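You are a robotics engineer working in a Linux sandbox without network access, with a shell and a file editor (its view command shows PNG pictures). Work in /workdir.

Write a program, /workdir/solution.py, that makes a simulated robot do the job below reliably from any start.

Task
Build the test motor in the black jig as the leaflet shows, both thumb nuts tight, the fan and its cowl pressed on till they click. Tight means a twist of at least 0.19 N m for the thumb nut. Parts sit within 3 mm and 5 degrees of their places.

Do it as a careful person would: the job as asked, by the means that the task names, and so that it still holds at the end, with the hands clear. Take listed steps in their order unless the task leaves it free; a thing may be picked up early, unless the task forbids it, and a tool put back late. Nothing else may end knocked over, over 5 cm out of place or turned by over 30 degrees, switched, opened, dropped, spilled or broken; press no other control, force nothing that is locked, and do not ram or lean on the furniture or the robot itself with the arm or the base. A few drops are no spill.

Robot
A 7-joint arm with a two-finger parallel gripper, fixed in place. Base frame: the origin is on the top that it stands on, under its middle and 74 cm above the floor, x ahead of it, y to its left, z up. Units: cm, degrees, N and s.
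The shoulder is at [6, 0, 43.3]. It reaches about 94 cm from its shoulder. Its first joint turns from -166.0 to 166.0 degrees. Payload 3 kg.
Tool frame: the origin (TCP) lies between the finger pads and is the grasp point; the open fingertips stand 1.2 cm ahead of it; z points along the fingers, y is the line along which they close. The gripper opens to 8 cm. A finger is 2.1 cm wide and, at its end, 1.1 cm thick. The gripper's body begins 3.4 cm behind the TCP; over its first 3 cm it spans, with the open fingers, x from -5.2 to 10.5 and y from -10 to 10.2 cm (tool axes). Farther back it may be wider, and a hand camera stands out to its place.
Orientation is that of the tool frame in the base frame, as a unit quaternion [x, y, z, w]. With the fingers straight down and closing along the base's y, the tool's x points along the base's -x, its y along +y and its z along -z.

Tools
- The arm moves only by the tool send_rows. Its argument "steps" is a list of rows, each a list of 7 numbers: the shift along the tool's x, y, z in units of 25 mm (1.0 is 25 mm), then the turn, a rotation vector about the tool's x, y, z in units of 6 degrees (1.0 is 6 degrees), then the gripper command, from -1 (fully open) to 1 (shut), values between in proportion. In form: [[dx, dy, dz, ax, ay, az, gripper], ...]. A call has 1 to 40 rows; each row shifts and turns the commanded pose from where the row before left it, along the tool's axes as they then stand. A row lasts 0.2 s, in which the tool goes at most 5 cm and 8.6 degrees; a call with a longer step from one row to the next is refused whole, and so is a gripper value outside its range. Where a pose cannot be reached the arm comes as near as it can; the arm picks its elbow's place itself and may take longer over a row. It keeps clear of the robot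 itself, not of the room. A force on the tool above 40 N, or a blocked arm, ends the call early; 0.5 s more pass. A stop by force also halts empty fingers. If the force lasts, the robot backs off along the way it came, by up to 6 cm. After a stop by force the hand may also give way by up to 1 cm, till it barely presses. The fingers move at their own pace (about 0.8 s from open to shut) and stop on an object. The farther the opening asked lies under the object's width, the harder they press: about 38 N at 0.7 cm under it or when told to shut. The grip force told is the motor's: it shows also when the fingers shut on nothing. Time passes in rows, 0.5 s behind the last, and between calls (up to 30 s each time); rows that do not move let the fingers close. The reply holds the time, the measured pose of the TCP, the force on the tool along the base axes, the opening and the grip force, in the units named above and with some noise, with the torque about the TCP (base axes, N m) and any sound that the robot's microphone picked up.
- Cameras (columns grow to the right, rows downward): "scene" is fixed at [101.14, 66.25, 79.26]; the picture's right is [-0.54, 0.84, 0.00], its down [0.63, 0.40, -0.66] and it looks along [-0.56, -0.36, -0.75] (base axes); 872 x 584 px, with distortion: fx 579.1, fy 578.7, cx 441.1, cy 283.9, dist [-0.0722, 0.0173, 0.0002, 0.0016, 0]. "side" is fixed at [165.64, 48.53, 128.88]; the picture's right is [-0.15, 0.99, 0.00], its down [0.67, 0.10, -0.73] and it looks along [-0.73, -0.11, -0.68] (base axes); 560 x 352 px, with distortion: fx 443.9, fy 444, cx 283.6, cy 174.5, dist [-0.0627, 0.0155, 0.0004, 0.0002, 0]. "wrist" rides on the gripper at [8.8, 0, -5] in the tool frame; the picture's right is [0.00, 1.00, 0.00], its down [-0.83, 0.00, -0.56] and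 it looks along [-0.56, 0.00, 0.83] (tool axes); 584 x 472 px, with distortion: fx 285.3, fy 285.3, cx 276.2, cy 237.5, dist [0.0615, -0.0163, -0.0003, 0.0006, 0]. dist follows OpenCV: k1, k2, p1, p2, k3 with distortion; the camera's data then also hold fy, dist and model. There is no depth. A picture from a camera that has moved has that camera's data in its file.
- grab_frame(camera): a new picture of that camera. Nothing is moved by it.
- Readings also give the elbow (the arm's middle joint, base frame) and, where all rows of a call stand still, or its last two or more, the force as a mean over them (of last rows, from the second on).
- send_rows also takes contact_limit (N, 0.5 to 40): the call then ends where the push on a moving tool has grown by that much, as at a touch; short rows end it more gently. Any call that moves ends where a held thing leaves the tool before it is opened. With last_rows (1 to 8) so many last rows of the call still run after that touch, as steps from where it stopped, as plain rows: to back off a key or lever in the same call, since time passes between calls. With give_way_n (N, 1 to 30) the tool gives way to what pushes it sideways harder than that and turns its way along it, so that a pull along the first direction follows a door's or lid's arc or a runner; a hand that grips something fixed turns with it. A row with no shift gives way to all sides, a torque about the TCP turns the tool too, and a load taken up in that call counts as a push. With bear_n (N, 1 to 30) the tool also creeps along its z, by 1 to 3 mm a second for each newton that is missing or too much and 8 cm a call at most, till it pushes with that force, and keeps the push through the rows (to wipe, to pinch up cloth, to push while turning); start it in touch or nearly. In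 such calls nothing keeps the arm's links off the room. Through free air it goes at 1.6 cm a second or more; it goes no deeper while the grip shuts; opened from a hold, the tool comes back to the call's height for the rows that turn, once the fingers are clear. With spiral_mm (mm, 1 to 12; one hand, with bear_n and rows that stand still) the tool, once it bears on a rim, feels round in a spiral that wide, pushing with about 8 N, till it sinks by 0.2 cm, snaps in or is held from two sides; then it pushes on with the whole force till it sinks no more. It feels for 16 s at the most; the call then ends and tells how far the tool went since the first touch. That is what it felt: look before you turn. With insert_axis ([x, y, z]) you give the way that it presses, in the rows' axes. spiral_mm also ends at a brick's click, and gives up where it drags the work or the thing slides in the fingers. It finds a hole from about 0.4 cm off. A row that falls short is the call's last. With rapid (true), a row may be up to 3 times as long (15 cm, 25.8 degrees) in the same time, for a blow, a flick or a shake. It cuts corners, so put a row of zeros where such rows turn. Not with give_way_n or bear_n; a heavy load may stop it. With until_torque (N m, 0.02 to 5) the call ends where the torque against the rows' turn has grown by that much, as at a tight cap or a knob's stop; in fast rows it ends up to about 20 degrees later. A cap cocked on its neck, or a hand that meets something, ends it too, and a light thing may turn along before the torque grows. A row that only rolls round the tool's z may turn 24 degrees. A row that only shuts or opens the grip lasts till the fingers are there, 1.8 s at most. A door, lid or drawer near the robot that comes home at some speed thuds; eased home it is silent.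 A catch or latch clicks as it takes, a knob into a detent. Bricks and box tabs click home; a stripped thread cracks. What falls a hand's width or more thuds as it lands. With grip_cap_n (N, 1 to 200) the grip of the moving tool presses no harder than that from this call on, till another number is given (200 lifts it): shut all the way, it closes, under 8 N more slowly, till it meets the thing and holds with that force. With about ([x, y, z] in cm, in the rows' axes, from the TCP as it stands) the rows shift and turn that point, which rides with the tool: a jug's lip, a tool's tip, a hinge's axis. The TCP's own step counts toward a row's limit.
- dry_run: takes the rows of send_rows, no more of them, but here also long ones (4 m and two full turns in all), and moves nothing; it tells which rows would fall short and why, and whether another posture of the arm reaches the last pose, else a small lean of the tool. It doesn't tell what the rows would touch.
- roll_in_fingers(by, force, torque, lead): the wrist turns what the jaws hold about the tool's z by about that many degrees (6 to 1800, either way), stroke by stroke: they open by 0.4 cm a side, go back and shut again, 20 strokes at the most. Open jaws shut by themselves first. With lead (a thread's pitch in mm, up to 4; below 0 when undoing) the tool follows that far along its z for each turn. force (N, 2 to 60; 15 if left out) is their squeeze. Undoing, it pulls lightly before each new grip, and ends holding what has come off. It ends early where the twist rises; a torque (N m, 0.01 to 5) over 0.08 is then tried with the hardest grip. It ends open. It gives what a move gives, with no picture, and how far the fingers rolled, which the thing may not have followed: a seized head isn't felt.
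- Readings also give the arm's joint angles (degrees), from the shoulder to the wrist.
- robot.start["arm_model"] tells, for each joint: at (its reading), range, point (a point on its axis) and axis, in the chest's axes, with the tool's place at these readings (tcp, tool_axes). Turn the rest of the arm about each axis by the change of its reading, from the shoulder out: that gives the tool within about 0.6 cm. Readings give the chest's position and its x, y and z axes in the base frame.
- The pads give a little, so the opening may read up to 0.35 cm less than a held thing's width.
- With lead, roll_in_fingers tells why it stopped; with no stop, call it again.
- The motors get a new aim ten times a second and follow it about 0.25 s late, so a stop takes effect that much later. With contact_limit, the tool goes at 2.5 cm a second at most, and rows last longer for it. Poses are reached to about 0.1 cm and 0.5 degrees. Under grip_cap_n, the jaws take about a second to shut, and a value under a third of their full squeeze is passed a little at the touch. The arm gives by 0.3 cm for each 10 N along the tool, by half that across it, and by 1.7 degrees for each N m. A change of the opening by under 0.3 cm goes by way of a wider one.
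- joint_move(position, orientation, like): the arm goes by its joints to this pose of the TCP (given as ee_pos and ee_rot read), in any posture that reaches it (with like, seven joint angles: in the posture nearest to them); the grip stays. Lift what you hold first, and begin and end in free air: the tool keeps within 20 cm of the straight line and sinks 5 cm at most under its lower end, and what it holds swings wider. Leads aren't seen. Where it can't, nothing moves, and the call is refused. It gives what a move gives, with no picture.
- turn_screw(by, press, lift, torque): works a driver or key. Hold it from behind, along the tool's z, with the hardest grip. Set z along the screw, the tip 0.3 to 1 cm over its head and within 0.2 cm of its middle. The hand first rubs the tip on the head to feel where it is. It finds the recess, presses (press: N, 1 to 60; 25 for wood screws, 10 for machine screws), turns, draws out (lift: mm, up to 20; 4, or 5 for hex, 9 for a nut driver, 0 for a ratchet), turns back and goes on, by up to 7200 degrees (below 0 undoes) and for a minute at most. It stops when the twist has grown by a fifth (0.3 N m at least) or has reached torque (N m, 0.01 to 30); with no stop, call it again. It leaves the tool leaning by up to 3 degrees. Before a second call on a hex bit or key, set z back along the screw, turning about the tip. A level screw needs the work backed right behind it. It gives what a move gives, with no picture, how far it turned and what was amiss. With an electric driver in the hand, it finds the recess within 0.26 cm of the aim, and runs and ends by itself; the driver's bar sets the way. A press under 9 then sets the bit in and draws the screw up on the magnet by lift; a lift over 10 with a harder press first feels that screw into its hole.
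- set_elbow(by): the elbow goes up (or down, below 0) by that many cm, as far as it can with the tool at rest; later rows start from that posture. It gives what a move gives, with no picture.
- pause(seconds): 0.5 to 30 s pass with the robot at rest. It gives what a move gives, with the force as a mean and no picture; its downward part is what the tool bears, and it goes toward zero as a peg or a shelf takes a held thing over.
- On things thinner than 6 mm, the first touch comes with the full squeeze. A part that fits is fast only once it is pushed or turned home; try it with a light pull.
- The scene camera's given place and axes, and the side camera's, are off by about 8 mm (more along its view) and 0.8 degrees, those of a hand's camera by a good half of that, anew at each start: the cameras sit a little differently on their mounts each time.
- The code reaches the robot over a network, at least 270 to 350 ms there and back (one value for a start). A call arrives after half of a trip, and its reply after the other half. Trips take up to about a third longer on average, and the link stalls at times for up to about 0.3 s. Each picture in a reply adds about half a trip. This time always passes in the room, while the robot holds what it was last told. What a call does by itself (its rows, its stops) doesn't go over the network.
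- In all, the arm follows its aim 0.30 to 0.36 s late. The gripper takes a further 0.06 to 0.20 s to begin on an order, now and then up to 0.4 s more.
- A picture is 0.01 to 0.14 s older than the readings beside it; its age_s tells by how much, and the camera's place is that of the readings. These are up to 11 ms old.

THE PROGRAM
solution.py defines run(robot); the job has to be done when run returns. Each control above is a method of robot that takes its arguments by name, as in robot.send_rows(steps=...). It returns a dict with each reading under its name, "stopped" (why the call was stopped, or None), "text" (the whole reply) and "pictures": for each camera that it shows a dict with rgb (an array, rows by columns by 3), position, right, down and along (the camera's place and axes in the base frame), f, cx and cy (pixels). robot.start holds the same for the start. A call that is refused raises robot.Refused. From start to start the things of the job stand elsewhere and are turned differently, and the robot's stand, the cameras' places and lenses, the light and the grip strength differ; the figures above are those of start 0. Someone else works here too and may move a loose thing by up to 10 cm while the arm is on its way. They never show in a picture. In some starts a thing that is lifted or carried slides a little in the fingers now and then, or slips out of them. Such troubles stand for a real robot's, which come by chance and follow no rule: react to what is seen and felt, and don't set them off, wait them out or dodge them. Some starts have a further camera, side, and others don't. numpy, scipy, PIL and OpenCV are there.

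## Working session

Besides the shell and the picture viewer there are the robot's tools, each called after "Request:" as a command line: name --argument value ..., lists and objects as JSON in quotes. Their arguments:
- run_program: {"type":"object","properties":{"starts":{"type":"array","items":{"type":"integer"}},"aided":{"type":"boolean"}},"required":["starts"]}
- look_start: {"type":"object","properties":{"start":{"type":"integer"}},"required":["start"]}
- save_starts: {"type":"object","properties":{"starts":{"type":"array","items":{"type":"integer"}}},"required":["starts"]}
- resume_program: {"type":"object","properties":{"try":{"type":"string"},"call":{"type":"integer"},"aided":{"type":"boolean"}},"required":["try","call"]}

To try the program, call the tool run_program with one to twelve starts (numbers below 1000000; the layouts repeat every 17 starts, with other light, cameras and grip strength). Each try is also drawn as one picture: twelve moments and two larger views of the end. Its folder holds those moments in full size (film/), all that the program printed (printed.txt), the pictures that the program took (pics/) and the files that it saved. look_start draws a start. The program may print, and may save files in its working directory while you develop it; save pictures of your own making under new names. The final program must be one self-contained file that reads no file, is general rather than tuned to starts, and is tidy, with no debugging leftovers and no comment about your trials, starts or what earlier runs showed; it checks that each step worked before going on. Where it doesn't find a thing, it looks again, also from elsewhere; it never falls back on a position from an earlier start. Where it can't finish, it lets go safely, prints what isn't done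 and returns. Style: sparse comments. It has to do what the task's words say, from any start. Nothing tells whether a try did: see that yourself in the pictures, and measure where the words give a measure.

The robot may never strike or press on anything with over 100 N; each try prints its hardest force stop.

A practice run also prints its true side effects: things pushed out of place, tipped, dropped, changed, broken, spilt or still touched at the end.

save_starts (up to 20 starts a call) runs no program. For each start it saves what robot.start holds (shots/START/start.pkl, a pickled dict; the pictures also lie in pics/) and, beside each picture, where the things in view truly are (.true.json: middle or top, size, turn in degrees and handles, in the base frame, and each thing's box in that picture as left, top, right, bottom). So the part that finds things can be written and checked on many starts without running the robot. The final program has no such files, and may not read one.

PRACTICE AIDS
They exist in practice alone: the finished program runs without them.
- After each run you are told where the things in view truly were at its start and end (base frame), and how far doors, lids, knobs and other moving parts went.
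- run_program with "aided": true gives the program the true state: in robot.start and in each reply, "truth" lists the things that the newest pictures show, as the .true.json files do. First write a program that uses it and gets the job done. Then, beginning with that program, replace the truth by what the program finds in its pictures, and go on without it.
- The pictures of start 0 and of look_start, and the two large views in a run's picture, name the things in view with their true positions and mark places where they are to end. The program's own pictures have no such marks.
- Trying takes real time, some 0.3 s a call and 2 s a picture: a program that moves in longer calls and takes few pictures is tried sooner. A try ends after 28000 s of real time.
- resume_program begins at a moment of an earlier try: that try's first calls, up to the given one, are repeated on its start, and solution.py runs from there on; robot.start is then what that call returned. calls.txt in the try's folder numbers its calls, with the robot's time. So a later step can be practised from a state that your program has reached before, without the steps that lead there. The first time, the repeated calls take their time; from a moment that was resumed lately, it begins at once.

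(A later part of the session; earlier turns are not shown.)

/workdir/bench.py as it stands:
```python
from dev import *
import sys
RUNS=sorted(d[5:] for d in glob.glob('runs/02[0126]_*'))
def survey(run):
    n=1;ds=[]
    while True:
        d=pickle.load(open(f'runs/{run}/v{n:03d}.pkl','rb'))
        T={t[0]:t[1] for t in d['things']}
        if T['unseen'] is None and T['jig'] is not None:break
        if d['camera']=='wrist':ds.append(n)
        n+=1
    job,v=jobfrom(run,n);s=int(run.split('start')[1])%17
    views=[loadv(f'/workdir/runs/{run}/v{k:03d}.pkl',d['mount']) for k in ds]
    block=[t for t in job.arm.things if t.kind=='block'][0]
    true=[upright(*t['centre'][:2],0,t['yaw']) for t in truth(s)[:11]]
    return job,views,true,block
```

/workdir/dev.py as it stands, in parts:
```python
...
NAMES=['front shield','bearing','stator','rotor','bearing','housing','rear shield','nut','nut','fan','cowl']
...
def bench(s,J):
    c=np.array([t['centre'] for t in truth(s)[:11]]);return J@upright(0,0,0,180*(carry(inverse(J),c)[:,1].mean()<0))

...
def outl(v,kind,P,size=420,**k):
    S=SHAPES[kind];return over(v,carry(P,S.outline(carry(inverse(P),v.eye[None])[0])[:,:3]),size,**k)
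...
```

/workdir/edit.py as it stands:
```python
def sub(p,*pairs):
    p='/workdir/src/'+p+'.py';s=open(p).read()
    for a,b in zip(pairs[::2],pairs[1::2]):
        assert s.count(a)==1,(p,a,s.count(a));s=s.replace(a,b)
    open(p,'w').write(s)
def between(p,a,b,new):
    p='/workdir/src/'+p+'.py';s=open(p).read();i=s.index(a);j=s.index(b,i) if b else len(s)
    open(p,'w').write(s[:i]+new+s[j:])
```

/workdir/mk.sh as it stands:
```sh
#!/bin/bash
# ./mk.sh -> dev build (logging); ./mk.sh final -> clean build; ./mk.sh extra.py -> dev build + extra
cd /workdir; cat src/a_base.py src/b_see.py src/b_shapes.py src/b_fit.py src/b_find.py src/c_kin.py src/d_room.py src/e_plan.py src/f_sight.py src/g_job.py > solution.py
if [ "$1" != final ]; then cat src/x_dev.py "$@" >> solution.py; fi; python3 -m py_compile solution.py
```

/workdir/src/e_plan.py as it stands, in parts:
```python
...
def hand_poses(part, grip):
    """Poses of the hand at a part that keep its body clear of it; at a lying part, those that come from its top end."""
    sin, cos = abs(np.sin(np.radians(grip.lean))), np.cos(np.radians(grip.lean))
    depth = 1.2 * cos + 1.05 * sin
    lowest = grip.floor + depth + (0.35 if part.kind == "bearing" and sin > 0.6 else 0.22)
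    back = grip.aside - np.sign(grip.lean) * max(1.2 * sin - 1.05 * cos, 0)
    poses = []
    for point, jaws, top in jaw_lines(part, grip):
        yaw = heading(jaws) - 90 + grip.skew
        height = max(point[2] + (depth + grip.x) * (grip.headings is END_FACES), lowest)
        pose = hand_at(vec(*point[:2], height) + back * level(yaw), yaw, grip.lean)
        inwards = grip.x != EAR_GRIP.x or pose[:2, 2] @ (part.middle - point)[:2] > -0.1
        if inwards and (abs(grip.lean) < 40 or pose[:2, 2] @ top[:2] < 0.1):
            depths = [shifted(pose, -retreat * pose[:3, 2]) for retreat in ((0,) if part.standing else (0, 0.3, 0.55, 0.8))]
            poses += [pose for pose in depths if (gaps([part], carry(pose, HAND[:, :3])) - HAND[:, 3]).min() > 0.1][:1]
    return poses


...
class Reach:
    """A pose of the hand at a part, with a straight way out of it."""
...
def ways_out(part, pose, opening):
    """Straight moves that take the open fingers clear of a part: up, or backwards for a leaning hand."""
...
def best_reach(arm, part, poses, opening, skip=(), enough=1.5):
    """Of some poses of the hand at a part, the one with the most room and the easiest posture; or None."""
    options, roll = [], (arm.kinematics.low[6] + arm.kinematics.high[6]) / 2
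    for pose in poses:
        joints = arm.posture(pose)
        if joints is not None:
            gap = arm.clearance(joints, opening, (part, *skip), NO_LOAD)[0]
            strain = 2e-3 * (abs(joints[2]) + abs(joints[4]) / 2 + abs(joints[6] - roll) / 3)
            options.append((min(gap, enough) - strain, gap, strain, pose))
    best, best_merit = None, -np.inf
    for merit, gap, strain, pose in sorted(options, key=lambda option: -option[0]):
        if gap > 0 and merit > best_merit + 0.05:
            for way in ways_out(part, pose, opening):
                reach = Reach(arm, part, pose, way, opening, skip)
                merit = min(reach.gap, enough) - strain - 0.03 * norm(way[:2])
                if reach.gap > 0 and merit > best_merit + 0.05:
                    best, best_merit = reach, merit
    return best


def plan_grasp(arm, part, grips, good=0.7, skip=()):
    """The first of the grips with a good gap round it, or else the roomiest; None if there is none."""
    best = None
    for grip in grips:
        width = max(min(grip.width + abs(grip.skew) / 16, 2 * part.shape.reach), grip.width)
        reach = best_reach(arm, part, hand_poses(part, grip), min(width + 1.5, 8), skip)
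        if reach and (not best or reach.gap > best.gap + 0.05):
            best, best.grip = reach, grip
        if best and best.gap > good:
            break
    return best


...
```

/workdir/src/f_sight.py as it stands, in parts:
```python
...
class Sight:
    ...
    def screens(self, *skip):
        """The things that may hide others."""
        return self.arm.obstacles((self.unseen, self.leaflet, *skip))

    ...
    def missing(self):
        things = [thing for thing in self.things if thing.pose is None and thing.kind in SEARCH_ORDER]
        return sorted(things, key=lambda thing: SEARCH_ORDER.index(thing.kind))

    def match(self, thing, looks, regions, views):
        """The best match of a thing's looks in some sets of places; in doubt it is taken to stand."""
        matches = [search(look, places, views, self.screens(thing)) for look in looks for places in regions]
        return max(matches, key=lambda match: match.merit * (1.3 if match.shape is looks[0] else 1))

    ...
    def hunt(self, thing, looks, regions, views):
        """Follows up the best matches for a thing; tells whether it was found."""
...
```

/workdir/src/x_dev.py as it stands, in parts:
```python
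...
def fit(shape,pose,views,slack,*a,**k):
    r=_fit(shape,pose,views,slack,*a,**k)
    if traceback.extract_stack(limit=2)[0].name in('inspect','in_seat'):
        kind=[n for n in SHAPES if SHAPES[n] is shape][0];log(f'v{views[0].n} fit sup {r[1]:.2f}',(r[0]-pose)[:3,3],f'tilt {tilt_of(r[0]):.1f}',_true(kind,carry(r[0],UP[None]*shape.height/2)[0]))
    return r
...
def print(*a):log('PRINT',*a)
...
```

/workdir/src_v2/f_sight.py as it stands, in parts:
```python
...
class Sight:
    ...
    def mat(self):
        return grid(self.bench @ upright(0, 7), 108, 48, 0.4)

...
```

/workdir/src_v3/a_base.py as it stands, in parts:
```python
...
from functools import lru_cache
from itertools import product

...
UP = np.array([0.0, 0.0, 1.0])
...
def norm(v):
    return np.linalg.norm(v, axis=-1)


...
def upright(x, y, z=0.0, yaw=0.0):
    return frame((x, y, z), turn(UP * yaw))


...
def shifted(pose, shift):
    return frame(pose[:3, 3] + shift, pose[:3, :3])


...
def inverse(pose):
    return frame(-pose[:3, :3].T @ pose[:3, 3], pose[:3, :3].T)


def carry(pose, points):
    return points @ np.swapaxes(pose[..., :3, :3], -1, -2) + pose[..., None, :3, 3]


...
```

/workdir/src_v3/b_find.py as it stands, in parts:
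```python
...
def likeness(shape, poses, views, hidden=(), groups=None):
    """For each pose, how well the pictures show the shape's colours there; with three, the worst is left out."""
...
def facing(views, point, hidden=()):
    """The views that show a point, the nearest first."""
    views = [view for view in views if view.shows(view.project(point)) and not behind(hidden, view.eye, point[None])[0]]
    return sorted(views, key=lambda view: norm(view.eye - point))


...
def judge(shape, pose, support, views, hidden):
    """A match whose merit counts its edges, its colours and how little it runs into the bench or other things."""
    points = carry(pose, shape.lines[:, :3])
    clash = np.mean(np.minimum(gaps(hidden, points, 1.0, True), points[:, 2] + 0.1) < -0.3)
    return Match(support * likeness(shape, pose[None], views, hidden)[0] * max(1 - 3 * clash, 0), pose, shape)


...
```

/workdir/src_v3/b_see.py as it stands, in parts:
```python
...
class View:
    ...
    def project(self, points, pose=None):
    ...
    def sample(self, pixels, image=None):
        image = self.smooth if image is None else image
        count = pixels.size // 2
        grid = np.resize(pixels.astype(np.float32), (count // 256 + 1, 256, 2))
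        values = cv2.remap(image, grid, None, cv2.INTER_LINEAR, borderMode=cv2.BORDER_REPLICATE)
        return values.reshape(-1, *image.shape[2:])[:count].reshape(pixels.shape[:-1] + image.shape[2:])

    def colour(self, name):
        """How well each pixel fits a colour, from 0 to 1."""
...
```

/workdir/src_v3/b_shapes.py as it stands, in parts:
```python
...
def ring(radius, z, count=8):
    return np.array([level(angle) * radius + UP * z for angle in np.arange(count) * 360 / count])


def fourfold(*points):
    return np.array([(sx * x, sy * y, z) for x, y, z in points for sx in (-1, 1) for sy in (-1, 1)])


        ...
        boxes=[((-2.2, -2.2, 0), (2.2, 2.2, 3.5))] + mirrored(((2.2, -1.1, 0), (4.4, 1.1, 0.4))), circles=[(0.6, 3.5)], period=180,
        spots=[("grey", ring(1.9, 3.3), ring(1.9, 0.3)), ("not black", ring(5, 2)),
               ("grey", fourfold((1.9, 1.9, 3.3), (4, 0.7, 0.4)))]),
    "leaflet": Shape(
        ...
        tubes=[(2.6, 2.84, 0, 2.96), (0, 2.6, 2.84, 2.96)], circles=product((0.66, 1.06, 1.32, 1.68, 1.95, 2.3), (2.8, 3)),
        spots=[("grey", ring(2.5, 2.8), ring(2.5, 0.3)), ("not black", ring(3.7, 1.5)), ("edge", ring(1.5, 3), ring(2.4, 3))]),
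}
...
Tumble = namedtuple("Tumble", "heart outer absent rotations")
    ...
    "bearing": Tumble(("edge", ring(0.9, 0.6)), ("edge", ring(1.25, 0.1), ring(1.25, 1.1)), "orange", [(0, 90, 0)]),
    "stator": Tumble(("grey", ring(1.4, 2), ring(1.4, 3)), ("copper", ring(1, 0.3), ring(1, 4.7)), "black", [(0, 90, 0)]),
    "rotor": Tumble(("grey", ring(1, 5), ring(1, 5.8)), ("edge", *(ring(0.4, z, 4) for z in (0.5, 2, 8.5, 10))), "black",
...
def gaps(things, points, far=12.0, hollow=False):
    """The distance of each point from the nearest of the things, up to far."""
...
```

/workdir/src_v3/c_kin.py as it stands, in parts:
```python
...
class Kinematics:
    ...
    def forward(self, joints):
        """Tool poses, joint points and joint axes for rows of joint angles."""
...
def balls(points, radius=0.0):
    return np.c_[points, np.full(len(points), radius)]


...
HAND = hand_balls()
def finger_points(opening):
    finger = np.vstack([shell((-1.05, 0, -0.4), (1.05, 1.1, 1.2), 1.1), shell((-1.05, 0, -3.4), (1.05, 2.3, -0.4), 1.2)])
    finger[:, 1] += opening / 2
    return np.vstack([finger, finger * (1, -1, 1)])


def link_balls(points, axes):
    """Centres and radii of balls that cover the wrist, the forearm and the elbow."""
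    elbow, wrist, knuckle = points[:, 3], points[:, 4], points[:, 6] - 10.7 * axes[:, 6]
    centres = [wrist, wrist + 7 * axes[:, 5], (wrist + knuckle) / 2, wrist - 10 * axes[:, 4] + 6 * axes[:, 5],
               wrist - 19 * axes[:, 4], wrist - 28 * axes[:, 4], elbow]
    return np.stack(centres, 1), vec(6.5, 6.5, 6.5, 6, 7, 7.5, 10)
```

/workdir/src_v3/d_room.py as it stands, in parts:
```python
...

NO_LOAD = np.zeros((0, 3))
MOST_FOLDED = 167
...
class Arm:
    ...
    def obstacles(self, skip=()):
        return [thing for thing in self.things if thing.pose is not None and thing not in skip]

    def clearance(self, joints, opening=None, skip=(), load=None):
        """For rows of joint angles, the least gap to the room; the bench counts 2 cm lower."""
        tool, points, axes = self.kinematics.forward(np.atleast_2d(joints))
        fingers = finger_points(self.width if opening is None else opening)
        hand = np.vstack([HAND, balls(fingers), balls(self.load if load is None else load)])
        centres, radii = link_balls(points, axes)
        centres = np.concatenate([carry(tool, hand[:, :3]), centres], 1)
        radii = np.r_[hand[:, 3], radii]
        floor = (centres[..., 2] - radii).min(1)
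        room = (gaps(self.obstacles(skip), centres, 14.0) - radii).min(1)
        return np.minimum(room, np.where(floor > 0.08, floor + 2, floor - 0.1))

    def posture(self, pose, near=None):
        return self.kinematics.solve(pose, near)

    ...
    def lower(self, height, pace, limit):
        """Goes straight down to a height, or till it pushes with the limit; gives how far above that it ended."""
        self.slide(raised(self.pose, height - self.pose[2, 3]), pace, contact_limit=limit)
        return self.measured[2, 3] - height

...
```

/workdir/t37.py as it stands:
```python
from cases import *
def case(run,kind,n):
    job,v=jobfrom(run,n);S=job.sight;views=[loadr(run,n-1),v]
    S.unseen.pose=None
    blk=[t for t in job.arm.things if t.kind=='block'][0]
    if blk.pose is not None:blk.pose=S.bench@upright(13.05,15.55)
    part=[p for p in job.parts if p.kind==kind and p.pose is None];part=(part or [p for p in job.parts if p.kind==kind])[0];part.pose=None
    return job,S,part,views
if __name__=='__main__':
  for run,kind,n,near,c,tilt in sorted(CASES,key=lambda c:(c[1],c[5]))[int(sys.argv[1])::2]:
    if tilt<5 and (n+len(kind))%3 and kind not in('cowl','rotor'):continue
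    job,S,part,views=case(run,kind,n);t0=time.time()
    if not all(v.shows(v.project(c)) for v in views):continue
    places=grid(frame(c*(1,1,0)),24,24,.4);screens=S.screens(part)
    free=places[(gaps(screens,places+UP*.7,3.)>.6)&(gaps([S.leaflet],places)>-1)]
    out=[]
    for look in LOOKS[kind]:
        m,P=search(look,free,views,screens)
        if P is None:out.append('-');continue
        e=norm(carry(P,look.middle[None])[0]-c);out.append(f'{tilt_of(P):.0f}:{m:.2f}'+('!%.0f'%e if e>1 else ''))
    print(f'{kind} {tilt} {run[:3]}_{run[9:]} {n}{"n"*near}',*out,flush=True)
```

```bash
cd /workdir && cat > p5.py <<'EOF'
from edit import *
between('d_room','    def clearance(','    def posture(','''    def hand_clearance(self, tools, opening=None, skip=(), load=None):
        """For poses of the tool, the least gap between the room and the hand with its load."""
        fingers = finger_points(self.width if opening is None else opening)
        hand = np.vstack([HAND, balls(fingers), balls(self.load if load is None else load)])
        return least_gap(self.obstacles(skip), carry(tools, hand[:, :3]), hand[:, 3])

    def clearance(self, joints, opening=None, skip=(), load=None):
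        """The same for rows of joint angles, with the arm's links."""
        tools, points, axes = self.kinematics.forward(np.atleast_2d(joints))
        links = least_gap(self.obstacles(skip), *link_balls(points, axes), 14.0)
        return np.minimum(links, self.hand_clearance(tools, opening, skip, load))

''')
sub('d_room','''NO_LOAD = np.zeros''','''def least_gap(things, centres, radii, far=9.0):
    """For sets of balls, the least gap to the things or to the bench, which counts 2 cm lower."""
    floor = (centres[..., 2] - radii).min(-1)
    return np.minimum((gaps(things, centres, far) - radii).min(-1), np.where(floor > 0.08, floor + 2, floor - 0.1))


NO_LOAD = np.zeros''')
sub('e_plan','''            depths = [shifted(pose, -retreat * pose[:3, 2]) for retreat in ((0,) if part.standing else (0, 0.3, 0.55, 0.8))]
            poses += [pose for pose in depths if (gaps([part], carry(pose, HAND[:, :3])) - HAND[:, 3]).min() > 0.1][:1]
    return poses
''','''            poses.append([shifted(pose, -retreat * pose[:3, 2]) for retreat in ((0,) if part.standing else (0, 0.3, 0.55, 0.8))])
    if not poses:
        return []
    clear = (gaps([part], carry(np.array(poses), HAND[:, :3]), 6.5) - HAND[:, 3]).min(-1) > 0.1
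    return [depths[fits.argmax()] for depths, fits in zip(poses, clear) if fits.any()]
''')
between('e_plan','    options, roll = [], (arm','def plan_grasp','''    free = arm.hand_clearance(np.reshape(poses, (-1, 4, 4)), opening, (part, *skip), NO_LOAD) > 0
    options = [(pose, arm.posture(pose)) for pose in compress(poses, free)]
    options = [(pose, joints) for pose, joints in options if joints is not None]
    if not options:
        return None
    joints = np.array([joints for _, joints in options])
    roll = (arm.kinematics.low[6] + arm.kinematics.high[6]) / 2
    strains = 2e-3 * (abs(joints[:, 2]) + abs(joints[:, 4]) / 2 + abs(joints[:, 6] - roll) / 3)
    spaces = arm.clearance(joints, opening, (part, *skip), NO_LOAD)
    merits = np.where(spaces > 0, np.minimum(spaces, enough) - strains, -np.inf)
    best, best_merit = None, -np.inf
    for index in np.argsort(-merits):
        for way in ways_out(part, options[index][0], opening) if merits[index] > best_merit + 0.05 else ():
            reach = Reach(arm, part, options[index][0], way, opening, skip)
            merit = min(reach.gap, enough) - strains[index] - 0.03 * norm(way[:2])
            if reach.gap > 0 and merit > best_merit + 0.05:
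                best, best_merit = reach, merit
    return best


''')
sub('a_base','from itertools import product','from itertools import compress, product',
'''    return np.linalg.norm(v, axis=-1)''','''    return np.sqrt(np.einsum("...i,...i", v, v))''')
EOF
python3 p5.py; cat > t42.py <<'EOF'
import cProfile,pstats,sys,runpy
sys.argv=['t26.py']+sys.argv[1:]
p=cProfile.Profile();p.enable();runpy.run_path('t26.py',run_name='__main__');p.disable();pstats.Stats(p).sort_stats('cumtime').print_stats(28)
EOF
(timeout 560 python3 t42.py 5 > o1.txt 2>&1 &  timeout 560 python3 t26.py 8 1 2 3 4 6 > o2.txt 2>&1; wait); grep -v '^$' o1.txt | cut -c1-420;cat o2.txt
```

```text
5 pick nut (0, 0, 0) 2.5 | down [47. 49.] 2.0 legs 3 | pick nut (-42, 0, 0) 0.6 | down [23. 25.] 1.3 legs 1 | pick rear shield (0, 0, 0) 1.0 | down [42. 45.] 1.4 legs 1 | pick rear shield (-52, 0, 0) 2.2 | RAKE fan -52 11.5 [ 2. 24.]->[20. 15.] legs 2 | down [38. 41.] 2.2 legs 2 | / | / | pick rear shield (0, 0, 0) 1.5 | down [58. 35.] 2.1 legs 3 | pick fan (-30, 0, 0) 1.0 | down [58. 35.] 3.0 legs 3 | pick cowl (-15
         26275143 function calls (26255621 primitive calls) in 114.491 seconds
   Ordered by: cumulative time
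   List reduced from 2607 to 28 due to restriction <28>
   ncalls  tottime  percall  cumtime  percall filename:lineno(function)
        1    0.000    0.000  114.494  114.494 <frozen runpy>:269(run_path)
    526/2    0.049    0.000  114.492   57.246 {built-in method builtins.exec}
        1    0.000    0.000  114.491  114.491 <frozen runpy>:91(_run_module_code)
        1    0.000    0.000  114.491  114.491 <frozen runpy>:65(_run_code)
        1    0.001    0.001  114.491  114.491 t26.py:1(<module>)
      9/6    0.001    0.000  102.592   17.099 <string>:113(bring_out)
        2    0.000    0.000   96.063   48.031 <string>:73(prepare)
       20    0.160    0.008   79.015    3.951 <string>:193(plan_sweep)
        7    0.000    0.000   75.786   10.827 <string>:125(<lambda>)
        7    0.002    0.000   75.786   10.827 <string>:136(rake_grip)
      193    0.044    0.000   52.410    0.272 <string>:151(plan_grasp)
     8308    0.012    0.000   47.875    0.006 <string>:64(posture)
     8308    0.390    0.000   47.863    0.006 <string>:78(solve)
     8308    2.581    0.000   47.338    0.006 <string>:51(postures)
     4079    0.084    0.000   46.380    0.011 <string>:52(hand_clearance)
     8536    7.990    0.001   45.667    0.005 <string>:130(gaps)
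     1832    0.054    0.000   43.677    0.024 <string>:129(best_reach)
     6326    0.284    0.000   43.596    0.007 <string>:11(least_gap)
     1616    0.042    0.000   34.067    0.021 <string>:67(postures)
    30835    3.617    0.000   28.763    0.001 <string>:165(gap)
     2247    0.054    0.000   23.441    0.010 <string>:58(clearance)
    90527    6.863    0.000   22.826    0.000 <string>:108(box_gap)
    99696    7.772    0.000   22.166    0.000 <string>:9(swing)
   780722   20.537    0.000   20.537    0.000 {method 'reduce' of 'numpy.ufunc' objects}
       12    0.001    0.000   19.418    1.618 <string>:101(fetch)
    16616    0.924    0.000   15.809    0.001 <string>:66(by_shoulder)
        7    0.004    0.001   14.687    2.098 t26.py:8(set_down)
8 pick rear shield (0, 0, 0) 0.7 | down [66. 12.] 1.3 legs 2 | pick rear shield (0, 0, 0) 2.4 | down [54. 12.] 1.4 legs 1 | pick rear shield (-52, 0, 0) 2.2 | RAKE nut -52 12.1 [16. 20.]->[20.  5.] legs 2 | down [56. 12.] 2.2 legs 2 | / | / | pick rear shield (0, 0, 0) 1.5 | down [68. -6.] 2.2 legs 2 | pick nut (-15, 0, 0) 3.0 | down [68. -6.] 3.0 legs 3 | pick nut (-42, 0, 0) 1.9 | down [68. -6.] 3.0 legs 3 27s
1 / | pick stator (-15, 0, 0) 3.0 | down [72. 22.] 3.0 legs 1 | pick housing (-15, 0, 0) 3.0 | down [72. 22.] 3.0 legs 1 | / | pick nut (-30, 0, 0) 2.7 | down [68.  6.] 3.0 legs 2 | pick fan (-58, 0, 0) 1.6 | down [68.  6.] 1.2 legs 3 19s
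2 / | / | pick rear shield (-15, 0, 0) 1.6 | down [ 68. -18.] 2.2 legs 2 | pick nut (-15, 0, 0) 1.7 | down [ 66. -16.] 3.0 legs 3 | pick fan (15, 0, 0) 0.8 | down [ 66. -16.] 2.3 legs 2 21s
3 / | / | pick nut (-30, 0, 0) 3.0 | down [36. 14.] 1.9 legs 2 | pick nut (15, 0, 0) 0.8 | down [36. 14.] 1.5 legs 3 23s
4 / | pick rotor (-15, 0, 0) 3.0 | down [59. 34.] 3.0 legs 2 | / | pick fan (-42, 0, 0) 1.3 | down [52. 27.] 3.0 legs 3 15s
6 / | pick stator (-15, 0, 0) 2.1 | down [43. 13.] 3.0 legs 3 | pick bearing (15, 0, 0) 1.5 | down [43. 13.] 1.7 legs 3 | / | pick cowl (-15, 0, 0) 2.9 | down [69.  1.] 2.9 legs 1 32s
```

```bash
cd /workdir && cat > t43.py <<'EOF'
from bench import *
for run in RUNS[int(sys.argv[1])::2]:
    t0=time.time();job,views,true,block=survey(run);S=job.sight;bp=block.pose
    for t in job.parts+[block]:t.pose=None
    S.unseen.pose=S.bench;S.look_round=lambda *a:[];out=[]
    for least in(CLEAR,GOOD):
        for t in S.missing():
            m=S.match(t,[t.shape],[S.mat()],views);t.pose=m.pose if m.merit>least else None
            if m.merit<.4:out.append(f'{t.kind}:{m.merit:.2f}')
    for t in S.missing():out.append(f'HUNT {t.kind} {S.hunt(t,[t.shape],[S.mat()],views)}')
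    for p in job.parts:
        e=min(norm(P[:2,3]-p.pose[:2,3]) for P,n in zip(true,NAMES) if n==p.kind) if p.pose is not None else 99
        if e>.3:out.append(f'ERR {p.kind} {e:.1f}')
    if block.pose is None or norm(carry(inverse(S.bench),block.pose[None,:3,3])[0]-(13,15.5,0))>.4:out.append('ERR block')
    print(run,len(views),' '.join(out),f'{time.time()-t0:.0f}s',flush=True)
EOF
(timeout 560 python3 t43.py 0 > o1.txt 2>&1 &  timeout 560 python3 t43.py 1 > o2.txt 2>&1; wait); cat o1.txt o2.txt
```

```text
020_start0 16 front shield:0.38 block:0.07 block:0.07 HUNT block False ERR block 44s
020_start12 16 front shield:0.35 block:0.06 block:0.06 HUNT block False ERR block 34s
020_start5 16 nut:0.32 cowl:0.34 block:0.03 fan:0.31 block:0.03 HUNT block False ERR block 22s
021_start1 16 block:0.05 block:0.05 HUNT block False ERR block 28s
021_start2 56 stator:0.30 bearing:0.34 nut:0.38 cowl:0.28 block:0.03 fan:0.39 rotor:0.17 stator:0.30 cowl:0.28 block:0.03 rotor:0.17 HUNT block False HUNT rotor True ERR block 91s
021_start6 16 front shield:0.38 cowl:0.05 block:0.05 cowl:0.05 block:0.05 HUNT cowl True HUNT block False ERR block 34s
022_start19 16 stator:0.37 block:0.04 rotor:0.38 block:0.04 HUNT block False ERR block 21s
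022_start24 16 nut:0.33 front shield:0.26 cowl:0.39 block:0.11 rotor:0.37 front shield:0.26 block:0.05 HUNT block False ERR block 37s
022_start30 16 block:0.04 block:0.04 HUNT block False ERR block 27s
026_start34 16 nut:0.40 front shield:0.35 block:0.06 rotor:0.34 block:0.06 HUNT block False ERR block 26s
026_start39 16 block:0.05 fan:0.06 block:0.05 fan:0.06 HUNT block False HUNT fan False ERR fan 99.0 ERR block 32s
026_start45 29 nut:0.37 cowl:0.32 block:0.04 block:0.04 HUNT block False ERR block 30s
026_start48 16 front shield:0.39 cowl:0.38 block:0.04 block:0.04 HUNT block False ERR block 18s
020_start11 16 nut:0.33 cowl:0.28 block:0.04 rotor:0.24 cowl:0.28 block:0.04 rotor:0.24 HUNT block False ERR fan 0.4 ERR block 41s
020_start14 16 front shield:0.37 cowl:0.22 block:0.05 cowl:0.22 block:0.05 HUNT block False ERR cowl 0.3 ERR block 32s
020_start8 16 nut:0.17 front shield:0.38 cowl:0.33 block:0.04 rotor:0.36 nut:0.17 block:0.04 HUNT nut True HUNT block False ERR nut 0.3 ERR block 31s
021_start15 16 block:0.05 rotor:0.31 block:0.05 HUNT block False ERR block 30s
021_start4 16 bearing:0.38 nut:0.40 rear shield:0.35 cowl:0.24 block:0.05 cowl:0.24 block:0.05 HUNT block False ERR block 31s
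021_start9 16 stator:0.38 bearing:0.13 block:0.03 rotor:0.37 bearing:0.13 block:0.03 HUNT bearing False HUNT block False ERR bearing 99.0 ERR block 28s
022_start20 29 stator:0.36 bearing:0.40 front shield:0.39 cowl:0.34 block:0.04 block:0.04 HUNT block False ERR block 51s
022_start27 16 rear shield:0.35 front shield:0.36 block:0.03 block:0.03 HUNT block False ERR block 21s
022_start33 16 cowl:0.29 block:0.04 cowl:0.29 block:0.04 HUNT block False ERR block 33s
026_start38 16 cowl:0.38 block:0.06 block:0.06 HUNT block False ERR block 32s
026_start42 16 nut:0.33 cowl:0.33 block:0.04 rotor:0.37 block:0.04 HUNT block False ERR block 24s
026_start46 16 front shield:0.34 block:0.06 block:0.06 HUNT block False ERR block 28s
026_start50 16 block:0.04 block:0.04 HUNT block False ERR block 26s
```

```bash
cd /workdir && cat > t44.py <<'EOF'
from bench import *
ims=[]
for run in ['021_start1','022_start30','026_start50']:
    job,views,true,block=survey(run);S=job.sight;P=S.bench@upright(13,15.5);block.pose=None;sh=block.shape;H=S.screens()
    for yaw in(0,90):
        Q=P@upright(0,0,0,yaw);near=facing(views,P[:3,3]+1.7*UP,H)[:4]
        Q2,sup,_=fit(sh,Q,near,(.8,.8,0,0,0,8),H,(12,2,1.5))
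        print(run,yaw,[likeness(sh,Q[None],views,H,g)[0].round(2) for g in(1,2,3)],round(sup,2),judge(sh,Q2,sup,near,H).merit, norm(S.mat()-P[:3,3]).min())
    ims+=[outl(v,'block',P,300) for v in near[:3]]
cv2.imwrite('v/a.png',np.vstack([np.hstack(ims[i:i+3]) for i in(0,3,6)]))
EOF
python3 t44.py
```

```text
021_start1 0 [np.float64(0.79), np.float64(0.79), np.float64(0.74)] 0.5 0.3604393207514814 0.22360679774981548
021_start1 90 [np.float64(0.79), np.float64(0.79), np.float64(0.44)] 0.35 0.12456979032797084 0.22360679774981548
022_start30 0 [np.float64(0.84), np.float64(0.84), np.float64(0.82)] 0.56 0.3972321574248533 0.22360679774981085
022_start30 90 [np.float64(0.84), np.float64(0.84), np.float64(0.53)] 0.4 0.18498138714687337 0.22360679774981085
026_start50 0 [np.float64(0.87), np.float64(0.87), np.float64(0.86)] 0.55 0.4348374934187741 0.2236067977498143
026_start50 90 [np.float64(0.87), np.float64(0.87), np.float64(0.55)] 0.38 0.19626387496378447 0.2236067977498143
```

```bash
cd /workdir && cat t36.py t38.py; cat > t44.py <<'EOF'
from bench import *
from t37 import *
rows={}
for run in RUNS[::2]:
    job,views,true,block=survey(run);S=job.sight
    for t in job.parts+[block]:
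        if t.kind in('block','cowl','rotor','stator','fan') and t.pose is not None:
            H=S.screens(t);pts=carry(t.pose,t.shape.spots[0][1] if t.kind!='stator' else ring(2.28,2.5))
            if t.kind=='rotor':pts=carry(t.pose,ring(1.2,5.4))
            vs=facing(views,t.middle,H)[:4]
            rows.setdefault(t.kind,[]).append([np.mean([v.sample(v.project(pts),v.colour(c)).mean() for v in vs]) for c in('grey','black')])
for k,r in rows.items():print(k,np.array(r).T.round(2))
EOF
python3 t44.py 2>&1 | tail -12
```

```text
from bench import *
for run in (RUNS[::3]+['025_start3','026_start39'])[int(sys.argv[1])::2]:
    t0=time.time();job,views,true,block=survey(run);S=job.sight
    true.append(S.bench@upright(13.05,15.55));things=job.parts+[block];out=[]
    for t in things:t.pose=None
    screens=S.screens();mat=S.mat();mat=mat[(gaps(screens,mat+UP*.7,3.)>.6)&(gaps([S.leaflet],mat)>-1)]
    for i,p in enumerate(things):
        m=search(p.shape,grid(true[i],3,3,.4),views,screens)[0];out.append(f'{p.kind[:3]} {m:.2f}')
        if i in(4,8):continue
        own=np.array([P[:3,3] for t,P in zip(things,true) if t.kind==p.kind])
        f,Q=search(p.shape,mat[norm(mat[:,None]-own).min(1)>6],views,screens)
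        if f>.08:
            d=[norm(P[:3,3]-Q[:3,3]) for P in true];out[-1]+=f'/{f:.2f}@'+(things[np.argmin(d)].kind[:3] if min(d)<5 else str((inverse(S.bench)@Q)[:2,3].round().astype(int)))
    print(run[4:],' '.join(out),flush=True)
from t37 import *
SEL=eval(sys.argv[2]) if len(sys.argv)>2 else None
for run,kind,n,near,c,tilt in sorted(CASES,key=lambda c:(c[1],c[5]))[int(sys.argv[1])::2]:
    if near or tilt<5 and (n+len(kind))%3 and kind not in('cowl','rotor','rear shield') and c[2]<SHAPES[kind].height/2+.3:continue
    if SEL and (kind,tilt) not in SEL:continue
    job,S,part,views=case(run,kind,n);t0=time.time()
    if not all(v.shows(v.project(c)) for v in views):continue
    nxt=[k for k in CASES if k[:3]==(run,kind,n+2) and k[3]]
    close=[loadr(run,n+1),loadr(run,n+2)] if nxt else []
    S.look_round=lambda *a:close
    regions=[p[norm(p[:,:2]-c[:2])<14] for p in(S.mat(),job.ledges(part))]
    notes=[];ex=S.examine
    def exam(*a):
        m=ex(*a);notes.append(f'{m.merit:.2f}');return m
    S.examine=exam
    ok=S.hunt(part,LOOKS[kind],regions,views)
    print(f'{kind} {tilt} {run[2:3]}_{run[9:]} {n}{"n"*len(nxt)}',f'-> {tilt_of(part.pose):.0f} e{norm(part.middle-c):.1f}' if ok else 'NONE',*notes,f'{time.time()-t0:.0f}s',flush=True)
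numpy/_core/_methods.py:144: RuntimeWarning: invalid value encountered in scalar divide
  ret = ret.dtype.type(ret / rcount)
stator [[0.21 0.27 0.19 0.36 0.39 0.2  0.29 0.25 0.25 0.15 0.15 0.3  0.3 ]
 [0.21 0.27 0.16 0.34 0.39 0.2  0.29 0.25 0.25 0.15 0.15 0.3  0.3 ]]
rotor [[0.67 0.75 0.74 0.67 0.53 0.59 0.68 0.64 0.85 0.63 0.79 0.57 0.71]
 [0.39 0.65 0.72 0.43 0.53 0.45 0.54 0.47 0.8  0.44 0.76 0.49 0.26]]
fan [[0.98 0.94 0.88 0.94 0.99 1.   0.99 0.93 0.93 0.97  nan 0.95 1.  ]
 [0.25 0.94 0.88 0.22 0.06 0.09 0.09 0.26 0.29 0.23  nan 0.94 0.83]]
cowl [[0.94 0.88 0.9  0.88 0.91 0.89 0.93 0.92 0.95 0.92 0.75 0.91 0.92]
 [0.94 0.88 0.9  0.88 0.91 0.88 0.93 0.92 0.95 0.92 0.75 0.91 0.89]]
block [[0.71 0.73 0.79 0.82 0.98 0.88 0.88 0.9  0.79 0.8  0.79 0.76]
 [0.7  0.73 0.79 0.82 0.98 0.88 0.88 0.9  0.79 0.8  0.79 0.76]]
```

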